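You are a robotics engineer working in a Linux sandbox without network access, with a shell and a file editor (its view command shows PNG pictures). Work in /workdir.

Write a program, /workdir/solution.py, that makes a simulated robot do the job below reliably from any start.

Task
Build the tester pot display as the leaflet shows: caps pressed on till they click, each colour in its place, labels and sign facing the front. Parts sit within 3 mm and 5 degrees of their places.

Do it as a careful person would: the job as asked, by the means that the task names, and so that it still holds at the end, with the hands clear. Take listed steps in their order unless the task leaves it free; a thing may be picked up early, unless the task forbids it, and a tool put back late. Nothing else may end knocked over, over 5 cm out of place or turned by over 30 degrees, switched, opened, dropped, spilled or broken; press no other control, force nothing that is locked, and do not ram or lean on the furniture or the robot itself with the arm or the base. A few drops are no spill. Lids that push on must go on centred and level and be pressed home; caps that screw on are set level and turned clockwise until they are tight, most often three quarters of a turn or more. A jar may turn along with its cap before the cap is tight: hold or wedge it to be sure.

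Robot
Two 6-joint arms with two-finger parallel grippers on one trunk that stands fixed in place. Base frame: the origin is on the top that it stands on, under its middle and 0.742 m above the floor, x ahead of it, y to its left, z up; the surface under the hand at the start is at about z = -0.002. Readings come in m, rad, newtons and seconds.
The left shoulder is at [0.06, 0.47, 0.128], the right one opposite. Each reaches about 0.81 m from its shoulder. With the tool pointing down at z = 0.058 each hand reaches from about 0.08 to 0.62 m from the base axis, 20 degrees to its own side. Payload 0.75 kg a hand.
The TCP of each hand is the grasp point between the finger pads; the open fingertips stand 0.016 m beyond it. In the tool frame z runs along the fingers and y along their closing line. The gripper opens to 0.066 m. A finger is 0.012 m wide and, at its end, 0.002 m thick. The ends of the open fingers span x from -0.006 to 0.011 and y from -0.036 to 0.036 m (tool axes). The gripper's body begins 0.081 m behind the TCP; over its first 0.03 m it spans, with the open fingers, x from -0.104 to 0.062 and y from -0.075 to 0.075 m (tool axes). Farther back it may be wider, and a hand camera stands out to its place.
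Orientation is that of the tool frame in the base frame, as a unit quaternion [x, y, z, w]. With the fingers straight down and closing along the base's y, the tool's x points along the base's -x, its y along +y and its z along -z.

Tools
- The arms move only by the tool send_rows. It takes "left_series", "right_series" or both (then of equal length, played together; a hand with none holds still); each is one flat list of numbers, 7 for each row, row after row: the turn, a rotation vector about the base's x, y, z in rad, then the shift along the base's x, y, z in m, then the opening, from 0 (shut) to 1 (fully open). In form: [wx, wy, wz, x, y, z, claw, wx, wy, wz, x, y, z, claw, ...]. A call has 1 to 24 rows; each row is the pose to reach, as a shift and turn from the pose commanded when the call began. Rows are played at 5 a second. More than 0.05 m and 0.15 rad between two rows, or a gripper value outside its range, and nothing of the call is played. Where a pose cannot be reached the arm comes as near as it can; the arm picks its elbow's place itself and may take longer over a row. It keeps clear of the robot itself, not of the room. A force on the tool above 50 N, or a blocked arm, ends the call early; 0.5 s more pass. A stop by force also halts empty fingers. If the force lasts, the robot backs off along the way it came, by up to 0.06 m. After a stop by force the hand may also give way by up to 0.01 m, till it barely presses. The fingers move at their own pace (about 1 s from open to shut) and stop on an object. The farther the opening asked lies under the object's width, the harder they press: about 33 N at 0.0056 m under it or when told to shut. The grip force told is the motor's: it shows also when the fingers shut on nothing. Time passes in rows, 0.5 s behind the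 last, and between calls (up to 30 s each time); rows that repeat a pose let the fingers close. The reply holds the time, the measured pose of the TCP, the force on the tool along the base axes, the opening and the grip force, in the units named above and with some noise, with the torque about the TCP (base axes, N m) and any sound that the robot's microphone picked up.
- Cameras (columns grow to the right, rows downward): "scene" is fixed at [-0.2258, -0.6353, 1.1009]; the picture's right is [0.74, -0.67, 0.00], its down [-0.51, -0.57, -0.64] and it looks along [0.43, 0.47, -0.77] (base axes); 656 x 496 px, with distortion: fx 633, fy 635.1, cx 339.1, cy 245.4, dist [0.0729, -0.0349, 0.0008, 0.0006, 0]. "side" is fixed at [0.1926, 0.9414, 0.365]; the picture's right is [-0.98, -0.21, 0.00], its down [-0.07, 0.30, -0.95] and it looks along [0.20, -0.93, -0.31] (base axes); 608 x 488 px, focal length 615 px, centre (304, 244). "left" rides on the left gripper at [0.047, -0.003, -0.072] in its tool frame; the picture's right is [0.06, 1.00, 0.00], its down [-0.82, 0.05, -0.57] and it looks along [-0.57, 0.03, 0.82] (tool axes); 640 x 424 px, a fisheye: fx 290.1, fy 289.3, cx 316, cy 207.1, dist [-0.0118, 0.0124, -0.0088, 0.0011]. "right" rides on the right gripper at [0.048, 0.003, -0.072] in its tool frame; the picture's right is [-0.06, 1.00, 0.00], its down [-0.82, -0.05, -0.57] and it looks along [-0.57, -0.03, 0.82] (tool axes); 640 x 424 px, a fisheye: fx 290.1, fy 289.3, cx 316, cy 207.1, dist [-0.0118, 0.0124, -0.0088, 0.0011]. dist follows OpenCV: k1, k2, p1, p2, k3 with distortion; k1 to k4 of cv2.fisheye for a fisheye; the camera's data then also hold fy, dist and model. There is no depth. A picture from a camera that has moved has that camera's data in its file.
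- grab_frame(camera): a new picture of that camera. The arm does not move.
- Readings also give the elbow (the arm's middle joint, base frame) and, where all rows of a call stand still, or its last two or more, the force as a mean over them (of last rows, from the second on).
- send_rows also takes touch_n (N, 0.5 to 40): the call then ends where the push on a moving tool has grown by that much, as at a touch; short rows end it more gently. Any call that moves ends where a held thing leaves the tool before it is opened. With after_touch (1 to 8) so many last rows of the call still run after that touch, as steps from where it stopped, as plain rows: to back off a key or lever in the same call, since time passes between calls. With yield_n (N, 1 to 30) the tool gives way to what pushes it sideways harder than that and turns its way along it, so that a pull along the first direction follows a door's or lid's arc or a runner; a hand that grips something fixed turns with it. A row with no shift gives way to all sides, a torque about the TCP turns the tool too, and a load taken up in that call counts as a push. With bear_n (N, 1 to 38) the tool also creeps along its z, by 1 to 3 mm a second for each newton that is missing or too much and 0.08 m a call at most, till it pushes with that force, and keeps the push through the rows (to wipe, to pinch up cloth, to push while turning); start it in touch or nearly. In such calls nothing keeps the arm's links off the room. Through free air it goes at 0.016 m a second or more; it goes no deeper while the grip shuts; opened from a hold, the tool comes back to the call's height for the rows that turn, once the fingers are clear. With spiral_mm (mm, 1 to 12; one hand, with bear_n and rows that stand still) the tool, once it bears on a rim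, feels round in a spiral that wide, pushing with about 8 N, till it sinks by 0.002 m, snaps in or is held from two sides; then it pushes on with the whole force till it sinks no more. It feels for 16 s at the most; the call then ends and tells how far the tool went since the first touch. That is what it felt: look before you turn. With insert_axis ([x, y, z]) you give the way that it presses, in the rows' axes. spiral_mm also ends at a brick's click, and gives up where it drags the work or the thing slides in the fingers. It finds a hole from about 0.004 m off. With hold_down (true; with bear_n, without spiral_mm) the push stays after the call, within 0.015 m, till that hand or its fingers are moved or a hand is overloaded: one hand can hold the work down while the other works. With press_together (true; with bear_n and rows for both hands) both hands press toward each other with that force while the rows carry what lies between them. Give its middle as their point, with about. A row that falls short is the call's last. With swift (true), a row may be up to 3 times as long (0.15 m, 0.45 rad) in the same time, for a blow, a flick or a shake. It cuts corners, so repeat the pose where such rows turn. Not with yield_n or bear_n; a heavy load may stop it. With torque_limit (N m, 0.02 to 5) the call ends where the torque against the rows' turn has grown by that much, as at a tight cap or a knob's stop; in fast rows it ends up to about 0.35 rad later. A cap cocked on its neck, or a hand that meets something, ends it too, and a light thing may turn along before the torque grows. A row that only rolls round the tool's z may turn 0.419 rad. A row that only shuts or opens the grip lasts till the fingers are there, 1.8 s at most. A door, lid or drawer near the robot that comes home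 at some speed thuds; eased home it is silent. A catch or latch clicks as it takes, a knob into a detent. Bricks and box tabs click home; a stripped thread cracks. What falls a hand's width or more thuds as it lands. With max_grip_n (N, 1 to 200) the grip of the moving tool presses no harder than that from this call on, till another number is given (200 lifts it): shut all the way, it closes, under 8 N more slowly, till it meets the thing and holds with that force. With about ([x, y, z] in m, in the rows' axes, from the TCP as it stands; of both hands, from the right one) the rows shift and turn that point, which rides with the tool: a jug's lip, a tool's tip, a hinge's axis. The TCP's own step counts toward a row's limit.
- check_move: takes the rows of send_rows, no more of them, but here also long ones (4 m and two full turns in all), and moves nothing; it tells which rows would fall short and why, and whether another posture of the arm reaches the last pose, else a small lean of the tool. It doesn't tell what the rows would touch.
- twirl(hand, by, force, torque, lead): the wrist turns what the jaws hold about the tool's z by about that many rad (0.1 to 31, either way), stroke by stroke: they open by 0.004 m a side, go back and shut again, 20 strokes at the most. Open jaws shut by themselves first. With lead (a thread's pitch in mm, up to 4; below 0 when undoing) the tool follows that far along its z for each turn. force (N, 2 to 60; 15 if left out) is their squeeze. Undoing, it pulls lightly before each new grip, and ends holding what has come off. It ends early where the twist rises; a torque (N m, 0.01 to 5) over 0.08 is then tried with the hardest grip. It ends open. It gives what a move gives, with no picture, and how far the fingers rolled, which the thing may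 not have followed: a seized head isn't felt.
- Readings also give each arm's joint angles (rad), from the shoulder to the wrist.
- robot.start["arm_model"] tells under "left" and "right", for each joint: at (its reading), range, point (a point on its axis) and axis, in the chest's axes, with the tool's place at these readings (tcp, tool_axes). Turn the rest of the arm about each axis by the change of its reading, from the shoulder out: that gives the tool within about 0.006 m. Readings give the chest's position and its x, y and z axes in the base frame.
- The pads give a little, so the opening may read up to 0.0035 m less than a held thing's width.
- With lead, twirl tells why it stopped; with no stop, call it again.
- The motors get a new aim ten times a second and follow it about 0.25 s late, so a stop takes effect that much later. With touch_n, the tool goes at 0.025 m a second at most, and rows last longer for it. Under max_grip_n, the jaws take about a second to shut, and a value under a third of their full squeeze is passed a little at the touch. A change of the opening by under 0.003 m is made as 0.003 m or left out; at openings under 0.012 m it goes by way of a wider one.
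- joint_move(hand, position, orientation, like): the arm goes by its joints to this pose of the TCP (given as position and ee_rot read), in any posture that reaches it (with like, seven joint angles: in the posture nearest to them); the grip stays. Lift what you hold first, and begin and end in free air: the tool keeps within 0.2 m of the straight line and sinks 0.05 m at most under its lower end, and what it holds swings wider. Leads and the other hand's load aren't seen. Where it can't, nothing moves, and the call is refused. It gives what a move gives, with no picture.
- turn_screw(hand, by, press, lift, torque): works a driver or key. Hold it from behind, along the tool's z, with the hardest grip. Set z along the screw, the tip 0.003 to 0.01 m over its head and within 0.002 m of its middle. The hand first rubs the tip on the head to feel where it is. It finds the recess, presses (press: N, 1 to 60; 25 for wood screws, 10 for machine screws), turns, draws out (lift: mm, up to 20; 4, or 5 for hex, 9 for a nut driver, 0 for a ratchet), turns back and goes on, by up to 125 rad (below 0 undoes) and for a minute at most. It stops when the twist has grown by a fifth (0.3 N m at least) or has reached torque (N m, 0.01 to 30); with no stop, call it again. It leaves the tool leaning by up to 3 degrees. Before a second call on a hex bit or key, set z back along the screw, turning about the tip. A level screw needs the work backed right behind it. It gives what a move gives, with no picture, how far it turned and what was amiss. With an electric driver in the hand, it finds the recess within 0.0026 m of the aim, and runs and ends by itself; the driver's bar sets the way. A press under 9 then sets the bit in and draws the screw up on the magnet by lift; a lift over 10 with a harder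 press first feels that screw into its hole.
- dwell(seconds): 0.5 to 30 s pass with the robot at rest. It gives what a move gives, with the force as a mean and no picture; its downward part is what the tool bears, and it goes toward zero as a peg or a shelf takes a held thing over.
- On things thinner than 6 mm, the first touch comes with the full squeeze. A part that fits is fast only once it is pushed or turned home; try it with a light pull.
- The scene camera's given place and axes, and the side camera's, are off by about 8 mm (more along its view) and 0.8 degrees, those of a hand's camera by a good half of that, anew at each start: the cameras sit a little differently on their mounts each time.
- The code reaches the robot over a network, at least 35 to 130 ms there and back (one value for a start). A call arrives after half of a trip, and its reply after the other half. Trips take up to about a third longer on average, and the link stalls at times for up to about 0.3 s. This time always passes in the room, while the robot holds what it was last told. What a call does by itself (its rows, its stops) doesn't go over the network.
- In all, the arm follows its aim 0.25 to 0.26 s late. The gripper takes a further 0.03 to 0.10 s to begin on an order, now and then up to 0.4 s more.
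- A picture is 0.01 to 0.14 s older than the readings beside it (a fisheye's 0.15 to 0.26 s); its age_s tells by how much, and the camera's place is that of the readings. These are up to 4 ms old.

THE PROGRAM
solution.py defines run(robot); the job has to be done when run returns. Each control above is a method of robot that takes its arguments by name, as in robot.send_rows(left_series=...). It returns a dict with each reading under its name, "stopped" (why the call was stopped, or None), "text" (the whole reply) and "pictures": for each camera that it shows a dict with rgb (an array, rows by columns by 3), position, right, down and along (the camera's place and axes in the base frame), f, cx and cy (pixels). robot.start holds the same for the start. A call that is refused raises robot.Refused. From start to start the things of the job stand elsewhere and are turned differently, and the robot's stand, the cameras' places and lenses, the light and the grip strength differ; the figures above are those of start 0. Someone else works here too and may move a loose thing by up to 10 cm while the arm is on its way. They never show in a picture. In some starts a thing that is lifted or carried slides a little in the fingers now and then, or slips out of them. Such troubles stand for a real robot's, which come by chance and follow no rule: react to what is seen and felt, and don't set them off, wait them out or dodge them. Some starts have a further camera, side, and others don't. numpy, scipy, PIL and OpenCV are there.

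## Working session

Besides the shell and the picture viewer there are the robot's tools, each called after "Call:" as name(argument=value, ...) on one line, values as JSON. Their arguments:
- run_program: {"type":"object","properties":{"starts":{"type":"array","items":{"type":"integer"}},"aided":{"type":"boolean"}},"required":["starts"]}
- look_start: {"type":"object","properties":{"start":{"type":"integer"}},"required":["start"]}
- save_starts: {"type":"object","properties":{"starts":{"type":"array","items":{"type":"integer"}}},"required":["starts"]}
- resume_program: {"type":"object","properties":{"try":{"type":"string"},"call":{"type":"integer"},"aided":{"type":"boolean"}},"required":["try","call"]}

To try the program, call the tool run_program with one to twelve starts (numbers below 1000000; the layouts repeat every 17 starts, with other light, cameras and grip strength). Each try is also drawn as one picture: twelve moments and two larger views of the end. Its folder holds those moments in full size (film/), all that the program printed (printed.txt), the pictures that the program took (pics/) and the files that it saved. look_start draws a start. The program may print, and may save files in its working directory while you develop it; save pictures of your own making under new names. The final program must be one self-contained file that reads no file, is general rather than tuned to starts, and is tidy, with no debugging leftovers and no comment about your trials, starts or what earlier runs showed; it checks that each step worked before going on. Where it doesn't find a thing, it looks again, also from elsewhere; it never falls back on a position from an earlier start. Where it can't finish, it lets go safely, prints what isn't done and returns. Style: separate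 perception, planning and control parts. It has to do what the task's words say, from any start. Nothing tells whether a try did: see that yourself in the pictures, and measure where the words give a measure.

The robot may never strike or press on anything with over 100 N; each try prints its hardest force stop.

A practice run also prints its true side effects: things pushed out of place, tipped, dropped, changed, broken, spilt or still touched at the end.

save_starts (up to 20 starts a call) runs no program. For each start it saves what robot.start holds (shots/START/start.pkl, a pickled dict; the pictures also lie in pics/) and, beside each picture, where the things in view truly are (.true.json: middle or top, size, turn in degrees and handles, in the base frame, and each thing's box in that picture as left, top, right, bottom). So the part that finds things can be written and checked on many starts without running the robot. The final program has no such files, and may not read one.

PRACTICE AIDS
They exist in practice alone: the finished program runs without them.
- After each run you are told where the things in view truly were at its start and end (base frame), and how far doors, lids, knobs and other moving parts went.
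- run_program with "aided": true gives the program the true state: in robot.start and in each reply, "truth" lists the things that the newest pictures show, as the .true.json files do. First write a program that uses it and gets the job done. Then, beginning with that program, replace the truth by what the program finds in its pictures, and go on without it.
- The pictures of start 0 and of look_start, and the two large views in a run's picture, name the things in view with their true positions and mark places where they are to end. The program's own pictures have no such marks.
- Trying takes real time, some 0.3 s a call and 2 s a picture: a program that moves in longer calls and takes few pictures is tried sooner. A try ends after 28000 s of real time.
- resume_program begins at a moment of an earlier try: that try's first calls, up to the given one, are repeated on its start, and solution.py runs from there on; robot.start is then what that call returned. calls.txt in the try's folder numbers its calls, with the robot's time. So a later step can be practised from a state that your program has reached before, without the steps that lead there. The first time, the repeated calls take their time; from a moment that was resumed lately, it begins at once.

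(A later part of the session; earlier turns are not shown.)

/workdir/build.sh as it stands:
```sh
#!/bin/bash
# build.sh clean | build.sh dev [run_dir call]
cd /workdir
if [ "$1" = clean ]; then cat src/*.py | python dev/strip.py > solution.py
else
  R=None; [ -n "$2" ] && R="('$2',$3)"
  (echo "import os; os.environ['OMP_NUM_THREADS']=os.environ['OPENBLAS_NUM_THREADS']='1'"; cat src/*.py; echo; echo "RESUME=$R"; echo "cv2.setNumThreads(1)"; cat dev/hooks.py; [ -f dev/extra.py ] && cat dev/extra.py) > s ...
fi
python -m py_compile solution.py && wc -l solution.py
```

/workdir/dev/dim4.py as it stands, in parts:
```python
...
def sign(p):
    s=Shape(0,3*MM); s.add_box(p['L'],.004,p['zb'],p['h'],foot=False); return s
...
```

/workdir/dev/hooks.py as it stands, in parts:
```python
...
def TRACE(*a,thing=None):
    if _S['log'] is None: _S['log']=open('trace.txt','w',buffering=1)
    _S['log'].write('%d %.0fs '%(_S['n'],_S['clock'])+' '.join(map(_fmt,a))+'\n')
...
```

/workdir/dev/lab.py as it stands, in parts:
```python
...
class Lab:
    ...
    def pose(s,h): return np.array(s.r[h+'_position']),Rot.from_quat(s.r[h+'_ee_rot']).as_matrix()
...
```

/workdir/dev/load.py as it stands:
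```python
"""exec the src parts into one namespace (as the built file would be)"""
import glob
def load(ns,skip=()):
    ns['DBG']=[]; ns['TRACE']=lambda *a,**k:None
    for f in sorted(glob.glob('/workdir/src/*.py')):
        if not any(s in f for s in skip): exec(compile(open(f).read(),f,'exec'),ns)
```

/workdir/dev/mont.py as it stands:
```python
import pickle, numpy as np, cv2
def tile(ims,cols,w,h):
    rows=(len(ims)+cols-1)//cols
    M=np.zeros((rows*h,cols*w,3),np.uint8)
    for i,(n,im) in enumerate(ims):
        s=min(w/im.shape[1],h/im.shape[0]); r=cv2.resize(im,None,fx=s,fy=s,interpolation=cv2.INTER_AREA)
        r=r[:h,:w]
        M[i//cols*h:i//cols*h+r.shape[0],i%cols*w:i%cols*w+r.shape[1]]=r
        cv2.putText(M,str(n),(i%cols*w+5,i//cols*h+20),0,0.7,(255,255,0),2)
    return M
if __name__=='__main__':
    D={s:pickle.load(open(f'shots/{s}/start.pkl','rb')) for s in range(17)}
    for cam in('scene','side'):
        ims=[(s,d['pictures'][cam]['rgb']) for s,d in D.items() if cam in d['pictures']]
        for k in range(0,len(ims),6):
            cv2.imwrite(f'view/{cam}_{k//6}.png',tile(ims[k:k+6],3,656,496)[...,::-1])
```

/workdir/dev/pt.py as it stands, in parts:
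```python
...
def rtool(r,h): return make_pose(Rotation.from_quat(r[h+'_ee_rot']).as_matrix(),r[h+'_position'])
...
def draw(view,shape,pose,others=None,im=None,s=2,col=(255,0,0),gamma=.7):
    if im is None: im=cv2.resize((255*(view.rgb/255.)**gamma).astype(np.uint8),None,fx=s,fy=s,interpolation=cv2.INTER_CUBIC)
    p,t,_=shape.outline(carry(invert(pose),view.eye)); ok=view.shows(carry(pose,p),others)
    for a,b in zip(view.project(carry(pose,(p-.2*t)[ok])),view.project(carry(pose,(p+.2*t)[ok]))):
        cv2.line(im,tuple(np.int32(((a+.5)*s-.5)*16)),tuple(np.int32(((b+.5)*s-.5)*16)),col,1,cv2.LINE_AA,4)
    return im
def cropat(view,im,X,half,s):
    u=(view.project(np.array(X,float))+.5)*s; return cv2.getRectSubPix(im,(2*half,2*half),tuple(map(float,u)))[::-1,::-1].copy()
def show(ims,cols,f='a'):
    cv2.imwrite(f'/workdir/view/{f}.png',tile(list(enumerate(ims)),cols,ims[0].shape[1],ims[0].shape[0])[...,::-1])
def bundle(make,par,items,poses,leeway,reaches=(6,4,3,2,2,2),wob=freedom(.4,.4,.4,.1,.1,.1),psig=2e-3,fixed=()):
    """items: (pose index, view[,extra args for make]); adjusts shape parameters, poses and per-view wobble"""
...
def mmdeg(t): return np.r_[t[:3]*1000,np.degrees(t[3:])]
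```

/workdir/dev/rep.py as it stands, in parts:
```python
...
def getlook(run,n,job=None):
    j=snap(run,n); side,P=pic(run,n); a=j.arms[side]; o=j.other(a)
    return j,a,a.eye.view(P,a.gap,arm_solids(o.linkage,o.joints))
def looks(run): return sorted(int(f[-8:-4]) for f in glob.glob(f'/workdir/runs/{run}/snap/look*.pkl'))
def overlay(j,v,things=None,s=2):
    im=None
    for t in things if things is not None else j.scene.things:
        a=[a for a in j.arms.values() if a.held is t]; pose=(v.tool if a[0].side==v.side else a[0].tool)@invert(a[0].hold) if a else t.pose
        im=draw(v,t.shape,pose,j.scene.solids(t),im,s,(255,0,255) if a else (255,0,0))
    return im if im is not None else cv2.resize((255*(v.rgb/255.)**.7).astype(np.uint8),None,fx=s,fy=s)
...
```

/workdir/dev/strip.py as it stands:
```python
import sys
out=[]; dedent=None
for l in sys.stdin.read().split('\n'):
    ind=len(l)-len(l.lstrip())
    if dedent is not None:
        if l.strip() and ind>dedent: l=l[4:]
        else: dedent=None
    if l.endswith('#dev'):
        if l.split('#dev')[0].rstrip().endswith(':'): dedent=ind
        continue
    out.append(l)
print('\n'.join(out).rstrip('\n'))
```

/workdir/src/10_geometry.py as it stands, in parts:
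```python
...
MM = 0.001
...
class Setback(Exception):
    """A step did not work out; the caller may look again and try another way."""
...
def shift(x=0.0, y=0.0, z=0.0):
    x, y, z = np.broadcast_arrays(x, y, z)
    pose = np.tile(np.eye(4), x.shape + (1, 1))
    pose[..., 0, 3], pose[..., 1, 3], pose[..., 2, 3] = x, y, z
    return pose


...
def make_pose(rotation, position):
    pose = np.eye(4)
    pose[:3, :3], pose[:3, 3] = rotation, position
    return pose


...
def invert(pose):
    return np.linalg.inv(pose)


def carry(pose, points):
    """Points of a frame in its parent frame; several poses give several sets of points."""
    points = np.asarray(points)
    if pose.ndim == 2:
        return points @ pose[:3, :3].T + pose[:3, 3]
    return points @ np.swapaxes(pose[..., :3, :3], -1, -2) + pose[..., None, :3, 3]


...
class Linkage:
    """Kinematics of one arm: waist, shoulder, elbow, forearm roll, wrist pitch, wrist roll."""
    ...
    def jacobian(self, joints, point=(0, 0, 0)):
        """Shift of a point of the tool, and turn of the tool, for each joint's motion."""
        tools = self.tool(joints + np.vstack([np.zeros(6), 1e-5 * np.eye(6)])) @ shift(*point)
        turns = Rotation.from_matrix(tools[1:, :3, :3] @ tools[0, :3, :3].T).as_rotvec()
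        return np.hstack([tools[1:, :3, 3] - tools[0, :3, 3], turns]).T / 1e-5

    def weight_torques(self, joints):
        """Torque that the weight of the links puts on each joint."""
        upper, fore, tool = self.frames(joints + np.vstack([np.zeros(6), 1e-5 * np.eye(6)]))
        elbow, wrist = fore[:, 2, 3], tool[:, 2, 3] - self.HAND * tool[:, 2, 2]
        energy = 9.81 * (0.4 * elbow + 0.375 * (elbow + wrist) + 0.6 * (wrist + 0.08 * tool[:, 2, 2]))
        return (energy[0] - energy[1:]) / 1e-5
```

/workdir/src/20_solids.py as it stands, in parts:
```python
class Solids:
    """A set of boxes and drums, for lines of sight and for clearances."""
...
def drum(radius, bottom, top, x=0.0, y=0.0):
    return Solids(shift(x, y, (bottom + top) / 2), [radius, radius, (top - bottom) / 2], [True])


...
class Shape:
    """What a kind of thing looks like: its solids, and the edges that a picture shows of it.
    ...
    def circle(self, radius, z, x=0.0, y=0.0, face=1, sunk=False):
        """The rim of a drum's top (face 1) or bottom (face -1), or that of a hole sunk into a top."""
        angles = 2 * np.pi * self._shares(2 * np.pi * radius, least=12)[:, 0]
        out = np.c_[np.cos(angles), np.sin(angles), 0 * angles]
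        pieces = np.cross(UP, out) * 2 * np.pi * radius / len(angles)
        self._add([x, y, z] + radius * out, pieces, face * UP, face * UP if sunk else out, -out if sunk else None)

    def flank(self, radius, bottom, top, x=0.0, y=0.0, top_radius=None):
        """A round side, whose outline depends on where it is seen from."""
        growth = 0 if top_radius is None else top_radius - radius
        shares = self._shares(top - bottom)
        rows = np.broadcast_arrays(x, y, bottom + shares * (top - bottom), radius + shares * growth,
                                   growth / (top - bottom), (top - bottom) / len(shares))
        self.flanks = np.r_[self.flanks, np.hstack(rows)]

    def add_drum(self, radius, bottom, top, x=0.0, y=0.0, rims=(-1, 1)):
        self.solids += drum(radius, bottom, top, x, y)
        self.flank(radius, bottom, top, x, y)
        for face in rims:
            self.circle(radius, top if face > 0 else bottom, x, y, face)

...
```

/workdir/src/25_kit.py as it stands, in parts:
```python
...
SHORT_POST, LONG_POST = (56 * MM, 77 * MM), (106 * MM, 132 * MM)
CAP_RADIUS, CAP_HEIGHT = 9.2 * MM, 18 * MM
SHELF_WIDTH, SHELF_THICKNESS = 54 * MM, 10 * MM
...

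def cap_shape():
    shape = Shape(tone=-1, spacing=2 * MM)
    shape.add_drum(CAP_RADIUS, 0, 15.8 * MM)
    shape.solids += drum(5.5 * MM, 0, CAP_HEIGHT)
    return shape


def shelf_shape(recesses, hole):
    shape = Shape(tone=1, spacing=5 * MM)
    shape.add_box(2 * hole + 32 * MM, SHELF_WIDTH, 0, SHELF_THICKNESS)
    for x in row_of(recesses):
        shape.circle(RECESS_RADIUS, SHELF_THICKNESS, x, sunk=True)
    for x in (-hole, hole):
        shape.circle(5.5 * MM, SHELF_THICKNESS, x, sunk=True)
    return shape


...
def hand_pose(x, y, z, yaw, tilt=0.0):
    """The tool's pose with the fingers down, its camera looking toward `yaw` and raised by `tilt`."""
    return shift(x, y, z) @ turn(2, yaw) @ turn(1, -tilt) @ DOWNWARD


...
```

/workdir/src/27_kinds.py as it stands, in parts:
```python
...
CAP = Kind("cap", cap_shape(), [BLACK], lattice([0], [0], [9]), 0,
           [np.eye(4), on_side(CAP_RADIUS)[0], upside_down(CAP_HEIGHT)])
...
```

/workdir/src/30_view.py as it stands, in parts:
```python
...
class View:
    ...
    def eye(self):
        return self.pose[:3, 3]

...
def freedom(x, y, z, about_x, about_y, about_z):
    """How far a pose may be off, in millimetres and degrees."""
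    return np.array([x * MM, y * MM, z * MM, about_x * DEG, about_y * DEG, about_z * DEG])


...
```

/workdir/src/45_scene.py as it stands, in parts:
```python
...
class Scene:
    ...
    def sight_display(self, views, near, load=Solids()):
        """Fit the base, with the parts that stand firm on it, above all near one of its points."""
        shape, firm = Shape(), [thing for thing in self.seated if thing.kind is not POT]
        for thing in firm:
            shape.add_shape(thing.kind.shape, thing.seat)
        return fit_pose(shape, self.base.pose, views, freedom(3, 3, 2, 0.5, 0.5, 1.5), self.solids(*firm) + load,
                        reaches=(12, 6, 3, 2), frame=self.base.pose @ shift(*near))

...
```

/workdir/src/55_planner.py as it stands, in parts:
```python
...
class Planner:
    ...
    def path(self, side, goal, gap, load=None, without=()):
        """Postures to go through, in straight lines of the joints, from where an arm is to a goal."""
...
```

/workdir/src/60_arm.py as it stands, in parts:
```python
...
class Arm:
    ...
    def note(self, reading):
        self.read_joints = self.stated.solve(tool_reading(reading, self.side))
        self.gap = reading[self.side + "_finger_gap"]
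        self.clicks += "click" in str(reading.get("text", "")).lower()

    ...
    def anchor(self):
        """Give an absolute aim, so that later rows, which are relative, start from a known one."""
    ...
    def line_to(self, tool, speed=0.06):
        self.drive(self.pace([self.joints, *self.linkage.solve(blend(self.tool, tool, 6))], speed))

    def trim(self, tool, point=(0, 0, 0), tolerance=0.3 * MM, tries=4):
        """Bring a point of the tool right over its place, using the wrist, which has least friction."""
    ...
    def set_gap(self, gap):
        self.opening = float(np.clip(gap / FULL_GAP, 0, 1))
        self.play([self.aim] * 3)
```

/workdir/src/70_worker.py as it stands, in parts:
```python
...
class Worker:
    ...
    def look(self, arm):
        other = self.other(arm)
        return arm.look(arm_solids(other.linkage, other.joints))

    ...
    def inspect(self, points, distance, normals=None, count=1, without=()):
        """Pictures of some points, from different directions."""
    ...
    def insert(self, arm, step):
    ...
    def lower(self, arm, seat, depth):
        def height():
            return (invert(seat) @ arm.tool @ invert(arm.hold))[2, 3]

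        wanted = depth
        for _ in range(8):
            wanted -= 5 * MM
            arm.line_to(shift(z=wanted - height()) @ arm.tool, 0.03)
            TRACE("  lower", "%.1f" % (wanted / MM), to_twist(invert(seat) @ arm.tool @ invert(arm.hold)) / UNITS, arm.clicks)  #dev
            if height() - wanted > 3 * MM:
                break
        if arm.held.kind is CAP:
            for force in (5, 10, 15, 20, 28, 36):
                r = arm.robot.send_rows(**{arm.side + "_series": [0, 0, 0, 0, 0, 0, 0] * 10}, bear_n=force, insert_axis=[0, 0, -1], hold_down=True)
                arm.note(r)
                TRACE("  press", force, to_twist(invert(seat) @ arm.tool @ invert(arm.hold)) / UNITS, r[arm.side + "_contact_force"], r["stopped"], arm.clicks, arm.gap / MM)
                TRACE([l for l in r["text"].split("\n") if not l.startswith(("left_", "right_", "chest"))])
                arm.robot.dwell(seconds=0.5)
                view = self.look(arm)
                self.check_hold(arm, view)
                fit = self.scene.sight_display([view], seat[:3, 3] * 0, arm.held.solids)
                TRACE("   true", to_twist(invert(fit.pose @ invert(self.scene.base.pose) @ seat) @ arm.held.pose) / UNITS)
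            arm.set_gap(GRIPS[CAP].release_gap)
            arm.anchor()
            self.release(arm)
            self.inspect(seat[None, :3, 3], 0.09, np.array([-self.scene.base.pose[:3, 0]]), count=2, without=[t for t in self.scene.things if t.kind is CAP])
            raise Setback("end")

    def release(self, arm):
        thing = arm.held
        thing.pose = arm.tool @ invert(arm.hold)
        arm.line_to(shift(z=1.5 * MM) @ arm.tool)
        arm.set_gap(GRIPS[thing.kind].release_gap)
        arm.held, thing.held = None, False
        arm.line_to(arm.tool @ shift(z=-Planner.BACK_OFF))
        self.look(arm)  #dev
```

Call:
resume_program(try="014_start1", call=265, aided=true)

```text
start 1: the program ran to its end; ended at 501 s after 43 calls; force stops 0; side effects: none; picture: runs/016_start1/film.png
truly, at the start (base frame, m): display base middle [0.247, 0.014, 0.011], turned 95.0 degrees; short post middle [0.34, -0.421, 0.036], turned -58.0 degrees; short post middle [0.486, -0.404, 0.036], turned -17.0 degrees; long post middle [0.364, -0.358, 0.069], turned -89.0 degrees; long post middle [0.424, -0.357, 0.069], turned -89.0 degrees; long shelf middle [0.381, -0.195, 0.003], turned 0.0 degrees; short shelf middle [0.114, -0.248, 0.003], turned 171.0 degrees; sign arch middle [0.471, 0.319, 0.046], turned -89.0 degrees; header sign middle [0.556, -0.291, 0.038], turned -93.0 degrees; red tester pot middle [0.303, 0.326, 0.024], turned -68.0 degrees; orange tester pot middle [0.379, 0.399, 0.024], turned -114.0 degrees; yellow tester pot middle [0.102, 0.173, 0.024], turned 3.0 degrees; green tester pot middle [0.304, 0.392, 0.024], turned -86.0 degrees; teal tester pot middle [0.166, 0.33, 0.024], turned -81.0 degrees; blue tester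 pot middle [0.39, 0.178, 0.024], turned -162.0 degrees; purple tester pot middle [0.237, 0.246, 0.024], turned -111.0 degrees
truly, at the end (base frame, m): display base middle [0.247, 0.014, 0.011], turned 95.0 degrees; short post middle [0.253, -0.091, 0.046], turned -35.0 degrees; short post middle [0.235, 0.118, 0.046], turned 170.0 degrees; long post middle [0.364, -0.358, 0.069], turned -89.0 degrees; long post middle [0.424, -0.357, 0.069], turned -89.0 degrees; long shelf middle [0.244, 0.013, 0.069], turned 95.0 degrees; short shelf middle [0.114, -0.248, 0.003], turned 171.0 degrees; sign arch middle [0.471, 0.319, 0.046], turned -89.0 degrees; header sign middle [0.556, -0.291, 0.038], turned -93.0 degrees; red tester pot middle [0.316, -0.075, 0.044], turned 94.0 degrees; orange tester pot middle [0.312, -0.013, 0.044], turned 95.0 degrees; yellow tester pot middle [0.303, 0.051, 0.044], turned 94.0 degrees; green tester pot middle [0.298, 0.115, 0.044], turned 95.0 degrees; teal tester pot middle [0.166, 0.33, 0.024], turned -81.0 degrees; blue tester pot middle [0.39, 0.178, 0.024], turned -162.0 degrees; purple tester pot middle [0.237, 0.246, 0.024], turned -111.0 degrees
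end
cpu 2
```

```bash
cd /workdir; tail -42 runs/016_start1/trace.txt | cut -c1-400
```

```text
265 0s   go right 2 [0.7 0.6 1.2 0.0 1.3 -2.6]
267 449s   track cap score 0.71 (0.87 0.58 0.60) moved [0.8 0.4 2.5 -0.0 0.1 -0.0]
269 451s   track cap score 0.68 (0.84 0.56 0.74) moved [0.3 0.1 0.1 -0.0 0.1 0.0]
269 451s   trim [0.7 0.4 -0.1] [-0.0 -0.0 -0.1]
270 453s   gap 17.9 hold off [-0.3 0.2 1.0 0.2 0.2 -0.0]
271 454s   go right 2 [1.1 0.2 1.6 0.0 1.3 -2.2]
273 458s   held 0.88 0.88 26 [0.7 0.0 0.2 0.1 -0.1 0.0] [0.7 0.0 0.3 0.1 -0.1 0.0] [0.2 0.2 0.5]
273 458s   display 0.87 233 [-0.6 -0.1 -0.3 0.0 -0.1 0.0] [0.3 0.4 0.3]
275 460s   held 0.84 0.84 26 [-0.0 -0.0 0.1 0.0 -0.0 -0.0] [-0.0 -0.0 0.1 0.0 -0.0 -0.0] [0.2 0.2 0.5]
275 460s   display 0.86 201 [-0.2 -0.1 -0.5 -0.0 -0.1 -0.0] [0.3 0.3 0.3]
276 461s   trim [0.3 -0.4 -0.7] [-0.2 -0.0 -0.1]
277 462s   trim [-0.1 -0.1 -0.3] [-0.2 -0.0 0.1]
278 462s   held 0.78 0.78 26 [-0.0 0.0 0.0 0.0 0.3 0.0] [-0.0 0.0 0.0 0.0 0.3 0.0] [0.3 0.2 0.5]
278 462s   display 0.88 197 [-0.1 0.1 -0.4 -0.1 -0.1 -0.0] [0.3 0.3 0.3]
279 464s   lower 6.0 [1.5 -0.3 5.5 -0.0 -0.1 -0.1] 0
280 464s   lower 1.0 [2.2 1.2 4.5 0.4 -0.3 -0.1] 0
281 467s   press 5 [2.2 1.2 4.4 0.4 -0.3 -0.1] [0.5, 0.8, 7.6] None 0 17.9
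281 467s ['clock: 467.1', "right joints allow a turn about the tool's z of: [5.236, -0.698]"]
283 468s   held 0.88 0.88 26 [-0.0 0.0 0.0 0.0 -0.2 0.0] [-0.0 0.0 0.0 0.0 -0.2 0.0] [0.2 0.2 0.5]
283 468s    true [1.8 1.0 5.0 0.0 0.0 -0.2]
284 471s   press 10 [2.6 2.3 4.1 0.8 -0.3 -0.2] [0.1, 1.2, 11.9] None 0 17.9
284 471s ['clock: 470.9', "right joints allow a turn about the tool's z of: [5.236, -0.698]"]
286 472s   held 0.88 0.88 26 [0.0 0.0 -0.1 -0.0 -0.2 0.0] [0.0 0.0 -0.1 -0.0 -0.2 0.0] [0.2 0.2 0.5]
286 472s    true [1.7 1.7 4.5 0.4 -0.1 -0.3]
287 475s   press 15 [3.2 3.2 3.9 1.0 -0.3 -0.2] [0.4, 1.4, 17.2] None 0 17.9
287 475s ['clock: 474.6', "right joints allow a turn about the tool's z of: [5.236, -0.698]"]
289 476s   held 0.88 0.88 26 [0.0 -0.0 -0.2 -0.2 -0.9 -0.0] [0.0 -0.0 -0.2 -0.2 -0.9 -0.0] [0.2 0.2 0.5]
289 476s    true [1.6 2.1 3.7 0.6 0.5 -0.4]
290 478s   press 20 [3.4 3.6 0.5 1.1 0.3 -0.0] [0.2, 1.1, 19.7] None 0 17.6
290 478s ['clock: 478.4', "right joints allow a turn about the tool's z of: [5.236, -0.698]"]
292 479s   held 0.56 0.86 26 [-2.8 -0.1 -0.6 -0.1 1.5 0.0] [-0.5 -0.1 -6.3 -0.0 0.1 -0.0] [0.4 0.2 1.0]
292 479s    true [-0.0 1.6 -2.2 1.3 -1.1 -0.2]
293 482s   press 28 [2.7 4.6 -2.5 2.1 -1.6 0.0] [-0.1, -2.2, 29.1] None 0 16.7
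293 482s ['clock: 482.1', "right joints allow a turn about the tool's z of: [5.236, -0.698]"]
295 483s   held 0.54 0.86 23 [-0.1 -0.1 -0.2 -0.0 -1.0 0.0] [2.4 -0.0 -6.3 -0.1 -2.7 -0.0] [0.4 0.2 1.2]
295 483s    true [-0.3 3.1 -4.4 2.0 -0.5 -0.5]
296 486s   press 36 [3.5 5.3 -2.1 2.4 -1.1 0.0] [-0.1, -3.5, 39.2] None 0 16.7
296 486s ['clock: 485.9', "right joints allow a turn about the tool's z of: [5.236, -0.698]"]
298 487s   held 0.54 0.86 23 [0.1 -0.0 -0.0 -0.0 -0.5 -0.0] [2.6 0.1 -6.2 -0.0 -2.0 -0.0] [0.4 0.2 1.2]
298 487s    true [-0.0 3.5 -5.0 2.5 -0.4 -0.5]
304 494s   go right 1 [1.0 0.4 1.4 0.2 1.6 -2.4]
306 496s   go right 2 [1.0 0.1 1.9 0.2 0.9 -0.7]
```

```bash
cd /workdir/dev && python - <<'E'
from rep import *
ims=[]; run='016_start1'; L=looks(run); print(L)
for n in (283,298,L[-2],L[-1]):
    j,a,v=getlook(run,n); c=[t for t in j.scene.things if t.kind is CAP]; X=carry(j.scene.base.pose@j.steps[7].seat,[0,0,.008])
    ims.append(cropat(v,overlay(j,v,[],4),X,200,4))
show(ims,4)
E
```

```text
[267, 269, 273, 275, 278, 283, 286, 289, 292, 295, 298, 304, 306, 308]
```

View /workdir/view/a.png

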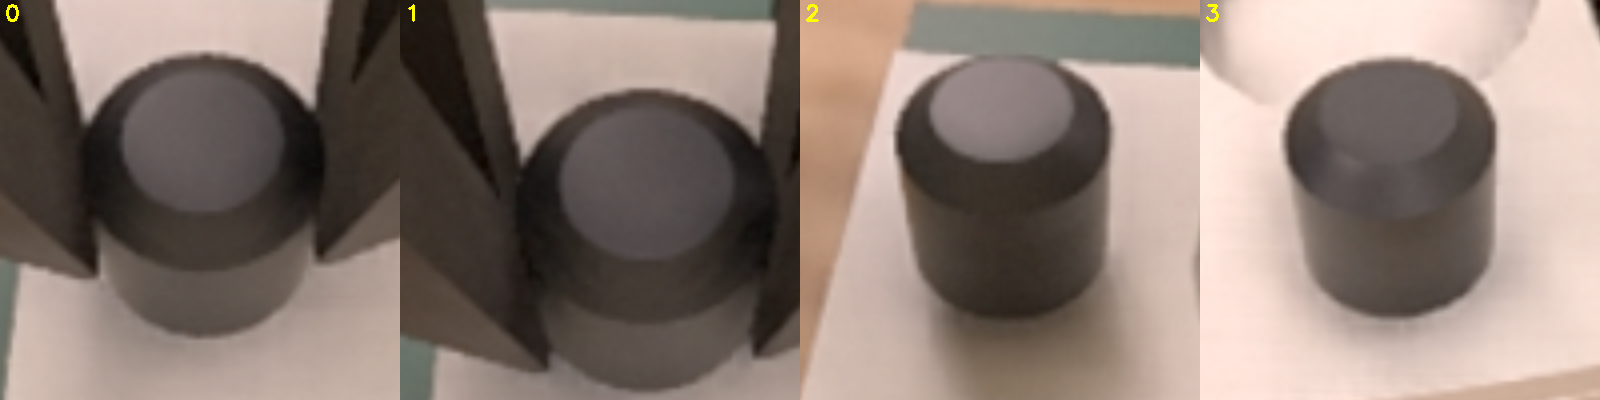

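```bash
cd /workdir/dev && cat > dim7.py <<'E'
from rep import *
def cap(p):
    s=Shape(tone=0,spacing=1.2*MM); s.add_drum(p['r'],0,p['h1']); s.flank(p['r'],p['h1'],p['h'],top_radius=p['rt']); s.circle(p['rt'],p['h']); s.solids+=drum(5.5*MM,0,p['h']); return s
run='016_start1'; it=[]
for n in (304,306,308):
    j,a,v=getlook(run,n); c=[t for t in j.scene.things if t.kind is CAP and t.pose[2,3]>.05][0]; j.scene.things.remove(c)
    f=j.scene.sight_display([v],j.steps[7].seat[:3,3]); v.pose=invert(f.pose)@v.pose; v.screens=Solids(); it.append((0,v))
par,poses,T=bundle(cap,dict(r=9.2*MM,h1=15.5*MM,h=18*MM,rt=6*MM),it,[j.steps[7].seat@shift(z=.003)],freedom(3,3,3,1,1,1),wob=freedom(.2,.2,.2,.05,.05,.05))
print(mmdeg(T[0]))
it=[]; P=[]
for run,n in (('013_start0',264),('013_start0',272),('013_start0',292),('016_start1',273),('016_start1',283)):
    j,a,v=getlook(run,n); v.pose=a.eye.mount; v.screens=Solids(); it.append((len(P),v)); P.append(invert(a.hold))
par,poses,T=bundle(cap,par,it,P,freedom(1.5,1,1.5,1,2,1),wob=freedom(.05,.05,.05,.05,.05,.05)); print(T*[1e3,1e3,1e3,57,57,57])
show([cropat(v,draw(v,cap(par),p,s=4),carry(p,[0,0,.009]),200,4) for (i,v),p in zip(it,poses)][:4],4)
E
python dim7.py
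```

```text
r=9.44(0.04) h1=16.23(0.17) h=19.55(0.18) rt=6.08(0.05) med 0.11
[ 0.81  0.4  -1.4   0.28 -0.08 -0.  ]
r=9.34(0.08) h1=15.06(0.23) h=19.45(0.26) rt=6.53(0.07) med 0.15
[[ 0.65 -0.19 -0.81  0.06 -0.81  0.  ]
 [ 1.1  -0.75 -0.38  0.46 -0.06 -0.  ]
 [ 0.77  0.03  2.42  0.07 -0.61 -0.  ]
 [ 0.6   0.12 -0.05  0.25 -0.82  0.  ]
 [-0.08 -0.02  0.24  0.23 -0.81 -0.  ]]
```

View /workdir/view/a.png

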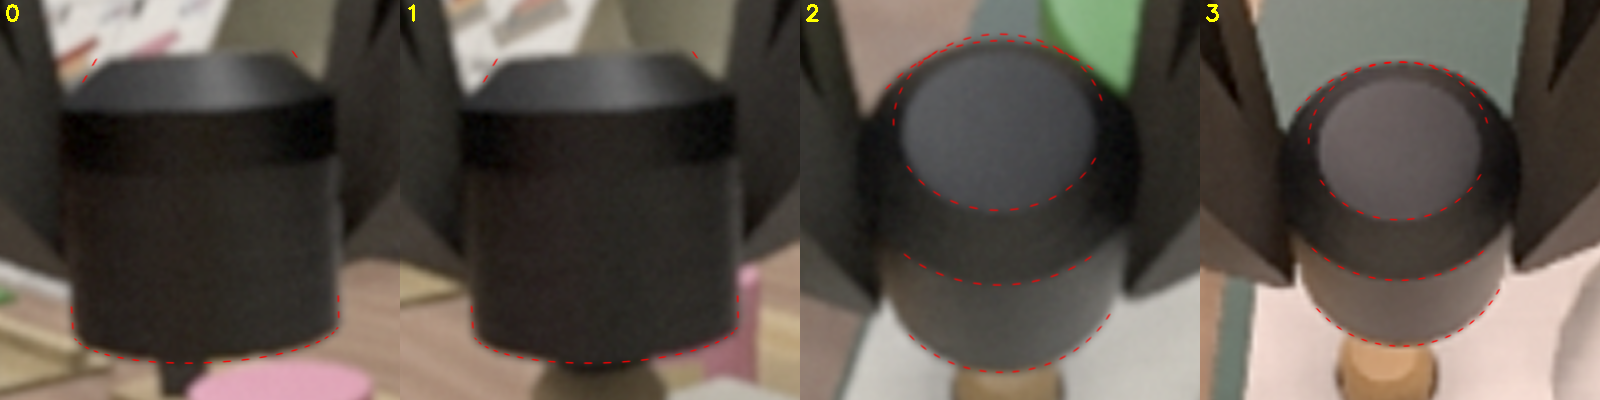

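```bash
cd /workdir && python - <<'E'
p='/workdir/src/25_kit.py'; s=open(p).read()
s=s.replace("CAP_RADIUS, CAP_HEIGHT = 9.2 * MM, 18 * MM","CAP_RADIUS, CAP_HEIGHT = 9.45 * MM, 19 * MM")
a=s.index('def cap_shape'); b=s.index('def shelf_shape')
s=s[:a]+'''def cap_shape():
    shape = Shape(tone=-1, spacing=2 * MM)
    shape.add_drum(CAP_RADIUS, 0, 16 * MM)
    shape.circle(6 * MM, CAP_HEIGHT)
    shape.solids += drum(6 * MM, 0, CAP_HEIGHT)
    return shape


'''+s[b:]
open(p,'w').write(s)
p='/workdir/src/70_worker.py'; s=open(p).read()
a=s.index("        if arm.held.kind is CAP:"); b=s.index("    def release")
s=s[:a]+'''        if arm.held.kind is CAP:
            cap = arm.held
            tool = arm.tool
            self.release(arm)
            arm.set_gap(0)
            tip = np.array([3.5, 0, 16.4]) * MM
            top = carry(seat, [0, 0, CAP_HEIGHT + 3 * MM])
            tool = make_pose(tool[:3, :3], top) @ shift(*-tip)
            arm.line_to(shift(z=4 * MM) @ tool)
            arm.trim(shift(z=4 * MM) @ tool, tip)
            for force in (5, 10, 15, 20, 25, 30, 38):
                r = arm.robot.send_rows(**{arm.side + "_series": [0, 0, 0, 0, 0, 0, 0] * 10}, bear_n=force, insert_axis=[0, 0, -1], hold_down=True)
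                arm.note(r)
                TRACE("  press", force, carry(invert(seat) @ arm.tool, tip) / MM, r[arm.side + "_contact_force"], r["stopped"], arm.clicks, arm.gap / MM)
                TRACE([l for l in r["text"].split("\\n") if not l.startswith(("left_", "right", "chest", "clock"))])
                view = self.look(arm)
                fit = self.scene.sight_display([view], seat[:3, 3] * 0, cap.solids)
                TRACE("   true", carry(invert(fit.pose @ invert(self.scene.base.pose) @ seat) @ view.tool, tip) / MM)
            arm.robot.send_rows(**{arm.side + "_series": [0, 0, 0, 0, 0, 0.01, 0, 0, 0, 0, 0, 0, 0.025, 0, 0, 0, 0, 0, 0, 0.04, 0]})
            arm.note(arm.robot.dwell(seconds=0.5))
            arm.anchor()
            self.inspect(seat[None, :3, 3], 0.09, np.array([-self.scene.base.pose[:3, 0]]), count=2, without=[t for t in self.scene.things if t.kind is CAP])
            raise Setback("end")

'''+s[b:]
open(p,'w').write(s)
E
./build.sh dev 014_start1 265
```

```text
2150 solution.py
```

Call:
resume_program(try="014_start1", call=265, aided=true)

```text
start 1: the program ran to its end; ended at 459 s after 10 calls; force stops 0; side effects: show cap1 is still touched; picture: runs/017_start1/film.png
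truly, at the start (base frame, m): display base middle [0.247, 0.014, 0.011], turned 95.0 degrees; short post middle [0.34, -0.421, 0.036], turned -58.0 degrees; short post middle [0.486, -0.404, 0.036], turned -17.0 degrees; long post middle [0.364, -0.358, 0.069], turned -89.0 degrees; long post middle [0.424, -0.357, 0.069], turned -89.0 degrees; long shelf middle [0.381, -0.195, 0.003], turned 0.0 degrees; short shelf middle [0.114, -0.248, 0.003], turned 171.0 degrees; sign arch middle [0.471, 0.319, 0.046], turned -89.0 degrees; header sign middle [0.556, -0.291, 0.038], turned -93.0 degrees; red tester pot middle [0.303, 0.326, 0.024], turned -68.0 degrees; orange tester pot middle [0.379, 0.399, 0.024], turned -114.0 degrees; yellow tester pot middle [0.102, 0.173, 0.024], turned 3.0 degrees; green tester pot middle [0.304, 0.392, 0.024], turned -86.0 degrees; teal tester pot middle [0.166, 0.33, 0.024], turned -81.0 degrees; blue tester pot middle [0.39, 0.178, 0.024], turned -162.0 degrees; purple tester pot middle [0.237, 0.246, 0.024], turned -111.0 degrees
truly, at the end (base frame, m): display base middle [0.247, 0.014, 0.011], turned 95.0 degrees; short post middle [0.253, -0.092, 0.046], turned -35.0 degrees; short post middle [0.234, 0.118, 0.046], turned 171.0 degrees; long post middle [0.364, -0.358, 0.069], turned -89.0 degrees; long post middle [0.424, -0.357, 0.069], turned -89.0 degrees; long shelf middle [0.243, 0.013, 0.069], turned 95.0 degrees; short shelf middle [0.114, -0.248, 0.003], turned 171.0 degrees; sign arch middle [0.471, 0.319, 0.046], turned -89.0 degrees; header sign middle [0.556, -0.291, 0.038], turned -93.0 degrees; red tester pot middle [0.316, -0.075, 0.044], turned 94.0 degrees; orange tester pot middle [0.312, -0.013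, 0.044], turned 95.0 degrees; yellow tester pot middle [0.303, 0.051, 0.044], turned 94.0 degrees; green tester pot middle [0.298, 0.115, 0.044], turned 95.0 degrees; teal tester pot middle [0.166, 0.33, 0.024], turned -81.0 degrees; blue tester pot middle [0.39, 0.178, 0.024], turned -162.0 degrees; purple tester pot middle [0.237, 0.246, 0.024], turned -111.0 degrees
the cap cannot be set down from this hold
cpu 1
```

```bash
cd /workdir; tail -40 runs/017_start1/trace.txt | cut -c1-300
```

```text
265 0s snapshot cpu 0
265 0s snapshot cpu 0
265 0s snapshot cpu 0
265 0s snapshot cpu 0
265 0s snapshot cpu 0
265 0s snapshot cpu 0
265 0s snapshot cpu 0
265 0s snapshot cpu 0
265 0s STEP cap right 1.1 False tilt 0
265 0s   go right 2 [0.7 0.6 1.2 0.0 1.3 -2.6]
267 449s   track cap score 0.65 (0.77 0.55 0.60) moved [-0.1 0.2 -0.7 -0.0 0.1 -0.0]
269 451s   track cap score 0.61 (0.72 0.52 0.71) moved [0.2 0.1 1.1 -0.0 0.1 -0.0]
269 451s   trim [0.4 0.8 1.3] [-0.1 -0.1 -0.2]
270 452s   trim [0.9 -0.4 2.3] [-0.3 0.2 -0.1]
271 453s   trim [-0.6 -1.2 2.6] [-0.5 0.5 -0.1]
272 454s   trim [-0.9 0.1 2.8] [-0.1 0.6 0.0]
274 457s   gap 17.6 hold off [-1.0 0.6 4.1 -0.1 0.4 -0.0]
```

```bash
cd /workdir/dev && cat > jm1.py <<'E'
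from pt import *
import matplotlib; 
E
python -c "import matplotlib" ; cat > jm1.py <<'E'
from pt import *
R=[r for s in (0,1,2) for r in pickle.load(open(f'/workdir/runs/014_start{s}/rows.pkl','rb'))]
np.set_printoptions(precision=1,floatmode='fixed',linewidth=220)
R1=pickle.load(open(f'/workdir/runs/014_start1/rows.pkl','rb'))
for r in R1:
    if 88<r['n']<135:
        L=Linkage(r['side']); g=L.weight_torques(r['after'])
        mid=np.array([0,4+3.6*g[1],1.7*g[2],17*g[3],1+5*g[4],0]); half=np.array([3,10.5+1.7*abs(g[1]),2.4*abs(g[2]),2,3.5,3])
        f=lambda v:' '.join('%6.1f'%x for x in np.clip(v,-99,99))
        print(r['n'],'%2d'%len(r['aims']),'daim',f((r['aims'][-1]-r['aim0'])*1e3),'| dq',f((r['after']-r['before'])*1e3),'| lag',f((r['after']-r['aims'][-1])*1e3-mid),'| %.0f %.0f'%(half[1],half[2]),r['held'] or '')
E
python jm1.py
```

```text
89 18 daim  -99.0  -99.0   99.0   -3.5   99.0  -99.0 | dq  -99.0  -99.0   99.0    0.4   99.0  -99.0 | lag   -2.0    7.8   -1.9    3.7   -4.1   -5.5 | 12 7 
90 16 daim   99.0   99.0  -86.2  -99.0  -99.0  -99.0 | dq   99.0   99.0  -65.6  -99.0  -99.0  -99.0 | lag   -7.0  -26.2   12.8    0.0   -0.7   -0.2 | 17 6 
92  8 daim  -37.3   44.6   99.0  -20.2  -99.0   17.0 | dq  -25.1   50.5   99.0  -17.7  -99.0   13.2 | lag    4.6  -20.9   -2.3    4.6    3.2   -4.5 | 17 5 
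94  2 daim    0.0    0.0    0.0   -3.3   -3.7    5.6 | dq   -0.2    6.4   -1.0   -7.2   -2.4   10.3 | lag    3.7  -15.5   -3.0    2.2    5.2   -1.9 | 17 5 
95  3 daim    0.0    0.0    0.0    0.0    0.0    0.0 | dq   -0.8   -1.0    1.0    1.5   -2.3   -1.4 | lag    2.9  -16.5   -2.0    3.8    2.9   -3.3 | 17 5 
96  6 daim    0.0  -98.0  -57.8   13.8   99.0  -34.2 | dq   -0.6  -59.2  -52.8   11.2   99.0  -30.9 | lag    2.2   22.7    2.7    1.1   -1.5    0.0 | 17 6 red
98 32 daim   99.0   99.0  -99.0   99.0  -99.0   99.0 | dq   99.0   99.0  -99.0   99.0  -99.0   99.0 | lag   -2.9  -18.9    5.6   -4.8    4.4   -5.4 | 23 7 red
100  6 daim   -9.4    6.0   62.9   16.6  -57.9  -25.9 | dq   -3.7    3.8   52.7   16.0  -56.4  -16.3 | lag    2.2  -19.6   -7.3   -3.8    6.8    4.3 | 23 7 red
102  2 daim   -2.3  -51.0   30.9   10.6  -31.2  -12.2 | dq   -3.6   -0.5   17.8   11.3  -18.9  -15.5 | lag    0.7   31.0  -22.1   -3.1   20.8    1.5 | 23 7 red
103  2 daim    0.0    0.0    0.0    3.9   -1.4    6.0 | dq    0.1   -1.7    9.2    4.1  -12.4    0.8 | lag    0.8   29.3  -12.9   -2.9    9.8   -3.6 | 23 7 red
104  2 daim    0.0    0.0    0.0    1.1    0.0   -7.3 | dq    0.3    0.8    1.3   -1.7    0.1    0.6 | lag    1.2   30.1  -11.7   -5.7    9.9    4.3 | 23 7 red
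105  2 daim    0.0    0.0    0.0    1.6   -1.2   -1.0 | dq   -0.5   -4.6   12.5    4.9  -10.0   -4.0 | lag    0.7   25.6    0.8   -2.3    1.1    1.2 | 23 7 red
106  2 daim    0.0    0.0    0.0    0.5   -6.6   -3.3 | dq    0.1   -0.1    1.3   -0.8   -7.1   -0.7 | lag    0.8   25.5    2.2   -3.6    0.6    3.8 | 23 7 red
108  2 daim    0.0   51.4   12.8    1.4  -10.8   -2.5 | dq   -0.3   -1.3   17.7    2.8  -14.0   -6.5 | lag   -0.2  -25.4    4.3   -0.3   -1.5   -1.1 | 23 7 red
109  2 daim    0.0    1.5   18.1    2.9  -14.7   -6.8 | dq    0.0   -5.4   16.1    7.8  -27.3   -5.9 | lag   -0.2  -32.3    2.3    4.7  -14.1   -0.2 | 23 7 red
110  2 daim    0.0  -55.2   -7.3    0.0    2.0    3.9 | dq    0.0   -1.5    0.5   -3.1    9.6   -0.5 | lag   -0.2   21.4   10.1    1.6   -6.4   -4.5 | 23 7 red
111  3 daim    0.0    0.0    0.0    0.0    0.0    0.0 | dq    0.3   -0.0   -0.7   -0.1    0.6    0.5 | lag    0.1   21.4    9.5    1.5   -5.8   -4.1 | 23 7 red
112  8 daim  -24.1  -92.9   28.8   -3.1   81.5    0.0 | dq  -20.5  -91.7   22.4   -5.9   80.5    1.3 | lag    3.6   23.5    3.0   -1.3   -6.8   -2.8 | 22 7 
115 37 daim  -99.0  -99.0   99.0  -99.0  -44.2  -99.0 | dq  -99.0  -99.0   99.0  -99.0  -30.8  -99.0 | lag    2.7  -14.2  -12.8   -1.6   11.9    2.3 | 17 6 
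117  8 daim    6.8   81.8   86.7   -6.6  -99.0    8.1 | dq    6.3   79.9   95.5   -7.1  -99.0   11.9 | lag   -0.0  -17.3   -4.3    0.7    5.1    3.7 | 17 6 
119  2 daim    0.0    0.0    0.0    0.0   -2.1   -6.4 | dq    2.4    0.9    2.3   -1.3   -5.9   -2.3 | lag   -0.3  -16.7   -3.2    2.4    4.1    1.7 | 17 6 
120  2 daim    0.0    0.0    0.0   -2.8   -1.7   10.0 | dq   -0.6   -1.2    2.8   -4.7   -6.1    0.3 | lag   -1.0  -17.9   -0.4    0.4   -0.4   -8.0 | 17 6 
121  3 daim    0.0    0.0    0.0    0.0    0.0    0.0 | dq    0.1    1.3   -1.3    1.6    1.5    2.7 | lag   -0.9  -16.7   -1.7    2.1    1.1   -5.3 | 17 6 
122  6 daim    0.0  -94.8  -63.5    4.6   99.0   -9.2 | dq   -0.2  -58.2  -56.5    1.9   99.0   -3.7 | lag   -1.1   20.4    5.1   -0.6   -5.4    0.2 | 17 6 orange
124 37 daim   99.0   99.0  -99.0    7.6   99.0   99.0 | dq   99.0   99.0  -99.0    7.8   99.0   99.0 | lag   -3.8  -21.8    4.7   -0.4   -5.6   -5.5 | 23 7 orange
126  6 daim   -8.4    6.6   56.9    5.5  -56.2    0.9 | dq   -2.7    4.6   51.1    5.1  -49.1    3.4 | lag    1.8  -21.3   -6.3   -0.0    4.4   -4.0 | 23 7 orange
128  2 daim    0.0    2.6   13.7   -2.2  -15.5   -9.1 | dq   -1.1   -1.8   20.4    1.0  -19.5   -1.7 | lag    0.2  -24.3   -1.5    4.0    1.2    3.1 | 23 7 orange
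129  2 daim    0.0    0.0    0.0    7.0   -3.8   -1.6 | dq    0.4    4.4   -2.6   -1.0    2.5    0.5 | lag    0.6  -20.0   -4.1   -4.0    7.6    5.2 | 23 7 orange
130  2 daim    0.0    0.0    0.0    0.7   -1.8   -1.1 | dq   -0.5    1.0    6.1    5.2  -10.4   -9.5 | lag    0.2  -19.0    2.1    0.6   -1.0   -3.2 | 23 7 orange
131  2 daim    0.0    0.0    0.0   -3.9    0.0    5.9 | dq    0.4   -2.3    4.0   -0.8   -5.7    6.1 | lag    0.6  -21.2    6.1    3.6   -6.8   -3.0 | 23 7 orange
132  2 daim    0.0    0.0    0.0   -1.5    0.8    0.5 | dq   -0.8    0.1   -0.1   -0.0    0.1   -0.8 | lag   -0.2  -21.1    6.0    5.1   -7.5   -4.3 | 23 7 orange
134  2 daim    0.0    6.4   15.1    0.0  -18.3    0.0 | dq    0.0    2.8   12.9   -2.4  -10.8   -0.4 | lag   -1.0  -21.1   -4.1    4.5    5.7   -6.5 | 23 7 orangeTraceback (most recent call last):
  File "<string>", line 1, in <module>
    import matplotlib
ModuleNotFoundError: No module named 'matplotlib'
```

```bash
cd /workdir/dev && cat > jm2.py <<'E'
from pt import *
R=[r for s in (0,1,2) for r in pickle.load(open(f'/workdir/runs/014_start{s}/rows.pkl','rb'))]
f=lambda v:' '.join('%6.1f'%x for x in np.clip(v,-99,99))
X=[]
for r in R:
    da=(r['aims'][-1]-r['aim0'])*1e3; dq=(r['after']-r['before'])*1e3
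    if abs(da[:3]).max()<1e-6:
        L=Linkage(r['side']); J=L.jacobian(r['after']); X.append(np.r_[np.linalg.norm((J@da)[:3]),np.linalg.norm((J@da)[3:]),dq,J@(dq-da*.0),len(r['aims'])])
X=np.array(X); X=X[np.argsort(X[:,0]+.1*X[:,1])]
for c in np.array_split(X[X[:,1]>0],6)+[X[X[:,1]==0]]: print(len(c),'cmd mm %.2f mrad %.1f'%tuple(c[:,:2].mean(0)),'rms dq',f(np.sqrt((c[:,2:8]**2).mean(0))),'median |dq|',f(np.median(abs(c[:,2:8]),0)))
c=X[X[:,1]>0]; print(np.round(np.corrcoef(c[:,2:8].T),2))
# residual lag after long moves, by direction
for j in range(6):
    for lo,hi in((15,40),(40,150),(150,9000)):
        y=[]
        for r in R:
            dq=(r['after']-r['before'])*1e3; A=np.vstack([r['aim0'],r['aims']]); d=(A[-1]-A[max(0,len(A)-7)])[j]*1e3
            if lo<abs(dq[j])<hi and d*dq[j]>0 and abs(d)>10:
                L=Linkage(r['side']); g=L.weight_torques(r['after']); mid=np.array([0,4+3.6*g[1],1.7*g[2],17*g[3],1+5*g[4],0]); half=np.array([3,10.5+1.7*abs(g[1]),2.4*abs(g[2]),2,3.5,3])
                y.append((np.sign(d),(r['after']-r['aims'][-1])[j]*1e3-mid[j]+half[j]*np.sign(d)))
        y=np.array(y); print(j,lo,' '.join('dir%+d n=%d mean %.1f sd %.1f'%(s,(y[:,0]==s).sum(),y[y[:,0]==s,1].mean(),y[y[:,0]==s,1].std()) for s in(1,-1)))
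E
python jm2.py
```

```text
15 cmd mm 0.27 mrad 1.7 rms dq    0.9    1.2    3.6    3.5    4.2    3.4 median |dq|    0.0    0.0    0.0    0.0    0.0    0.0
15 cmd mm 0.46 mrad 4.6 rms dq    0.9    1.6    2.2    3.9    4.6    3.3 median |dq|    0.5    0.7    1.2    1.6    1.4    1.8
15 cmd mm 0.90 mrad 6.3 rms dq    2.4    3.1    3.5    4.2    6.9    5.8 median |dq|    0.6    1.8    1.2    2.2    4.7    2.8
15 cmd mm 1.44 mrad 8.8 rms dq    1.3    1.7    2.9    4.2    4.0    6.5 median |dq|    0.4    0.6    1.3    1.5    2.7    2.2
14 cmd mm 1.92 mrad 11.4 rms dq    1.3    3.1    4.4    3.9    4.5    5.2 median |dq|    0.5    1.6    1.3    1.6    2.4    3.8
14 cmd mm 3.47 mrad 21.1 rms dq    0.9    2.4    5.0    5.1    8.3   10.8 median |dq|    0.7    0.8    2.6    2.9    7.4    4.4
42 cmd mm 0.00 mrad 0.0 rms dq    1.7    2.0    1.9    3.6    2.6    5.6 median |dq|    0.6    0.7    1.2    1.6    1.6    1.0
[[ 1.    0.18 -0.11 -0.39  0.07  0.35]
 [ 0.18  1.   -0.63  0.12  0.27  0.08]
 [-0.11 -0.63  1.   -0.01 -0.32 -0.06]
 [-0.39  0.12 -0.01  1.    0.12 -0.54]
 [ 0.07  0.27 -0.32  0.12  1.   -0.23]
 [ 0.35  0.08 -0.06 -0.54 -0.23  1.  ]]
0 15 dir+1 n=2 mean 3.8 sd 1.9 dir-1 n=15 mean -0.5 sd 1.7
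0 40 dir+1 n=16 mean 1.4 sd 2.0 dir-1 n=19 mean -0.6 sd 2.0
0 150 dir+1 n=48 mean 0.6 sd 3.0 dir-1 n=45 mean -0.4 sd 4.6
1 15 dir+1 n=11 mean -0.1 sd 3.0 dir-1 n=5 mean -1.0 sd 0.4
1 40 dir+1 n=22 mean -1.1 sd 4.4 dir-1 n=42 mean -1.8 sd 3.2
1 150 dir+1 n=70 mean 0.1 sd 4.4 dir-1 n=54 mean -1.5 sd 3.3
2 15 dir+1 n=21 mean 2.0 sd 7.4 dir-1 n=4 mean 7.3 sd 3.5
2 40 dir+1 n=48 mean 1.8 sd 5.1 dir-1 n=42 mean 1.3 sd 7.5
2 150 dir+1 n=56 mean 1.0 sd 3.6 dir-1 n=53 mean 1.4 sd 8.4
3 15 dir+1 n=5 mean -1.3 sd 2.3 dir-1 n=3 mean 1.2 sd 1.8
3 40 dir+1 n=26 mean -0.2 sd 1.9 dir-1 n=20 mean -0.6 sd 1.8
3 150 dir+1 n=26 mean -1.1 sd 2.6 dir-1 n=34 mean -0.1 sd 2.6
4 15 dir+1 n=2 mean 8.8 sd 11.0 dir-1 n=29 mean -1.1 sd 6.2
4 40 dir+1 n=46 mean -1.1 sd 4.1 dir-1 n=46 mean -1.1 sd 3.8
4 150 dir+1 n=48 mean -0.3 sd 5.2 dir-1 n=60 mean -0.7 sd 3.8
5 15 dir+1 n=5 mean 0.9 sd 3.4 dir-1 n=9 mean -0.6 sd 7.4
5 40 dir+1 n=6 mean 2.0 sd 4.2 dir-1 n=4 mean 4.2 sd 3.3
5 150 dir+1 n=70 mean -0.0 sd 4.3 dir-1 n=72 mean -0.1 sd 4.9
```

```bash
cd /workdir && cat > solution.py <<'E'
import sys; sys.path.insert(0,'/workdir/dev')
from pt import *
def run(robot):
    h='left'; L=Linkage(h); T=hand_pose(.40,.25,.12,-.5)
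    last=[robot.joint_move(hand=h,position=T[:3,3].tolist(),orientation=Rotation.from_matrix(T[:3,:3]).as_quat().tolist())]
    def series(name,n,f):
        out=[]; P0=rtool(last[0],h)
        for i in range(n):
            last[0]=f(i); P=rtool(last[0],h); out.append(np.r_[(P-P0)[:3,3]*1e3,Rotation.from_matrix(P[:3,:3]@P0[:3,:3].T).as_rotvec()*1e3])
        out=np.array(out); print(name)
        for k in (0,1,2,4,5): print('   ','xyzabc'[k],' '.join('%5.1f'%v for v in out[:,k]))
    rows=lambda r,n,**k:robot.send_rows(left_series=(list(r)+[1.])*n,**k)
    series('dwell',8,lambda i:robot.dwell(seconds=1))
    series('zero2',14,lambda i:rows([0]*6,2))
    series('zero20',5,lambda i:rows([0]*6,20))
    series('alt .2',14,lambda i:rows([0,0,0,.0002*(-1)**i,0,0],2))
    series('roll',14,lambda i:rows([0,0,.02,0,0,0],2))
    series('x+1',18,lambda i:rows([0,0,0,.001,0,0],2))
    series('y+1',18,lambda i:rows([0,0,0,0,.001,0],2))
    series('y+1 one row',18,lambda i:rows([0,0,0,0,.001,0],1))
    series('z-2',18,lambda i:rows([0,0,0,0,0,-.002],2))
    series('z-2 touch',12,lambda i:rows([0,0,0,0,0,-.002],2,touch_n=30))
    series('y+5',14,lambda i:rows([0,0,0,0,.005,0],3))
E
```

```text
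(no output)
```

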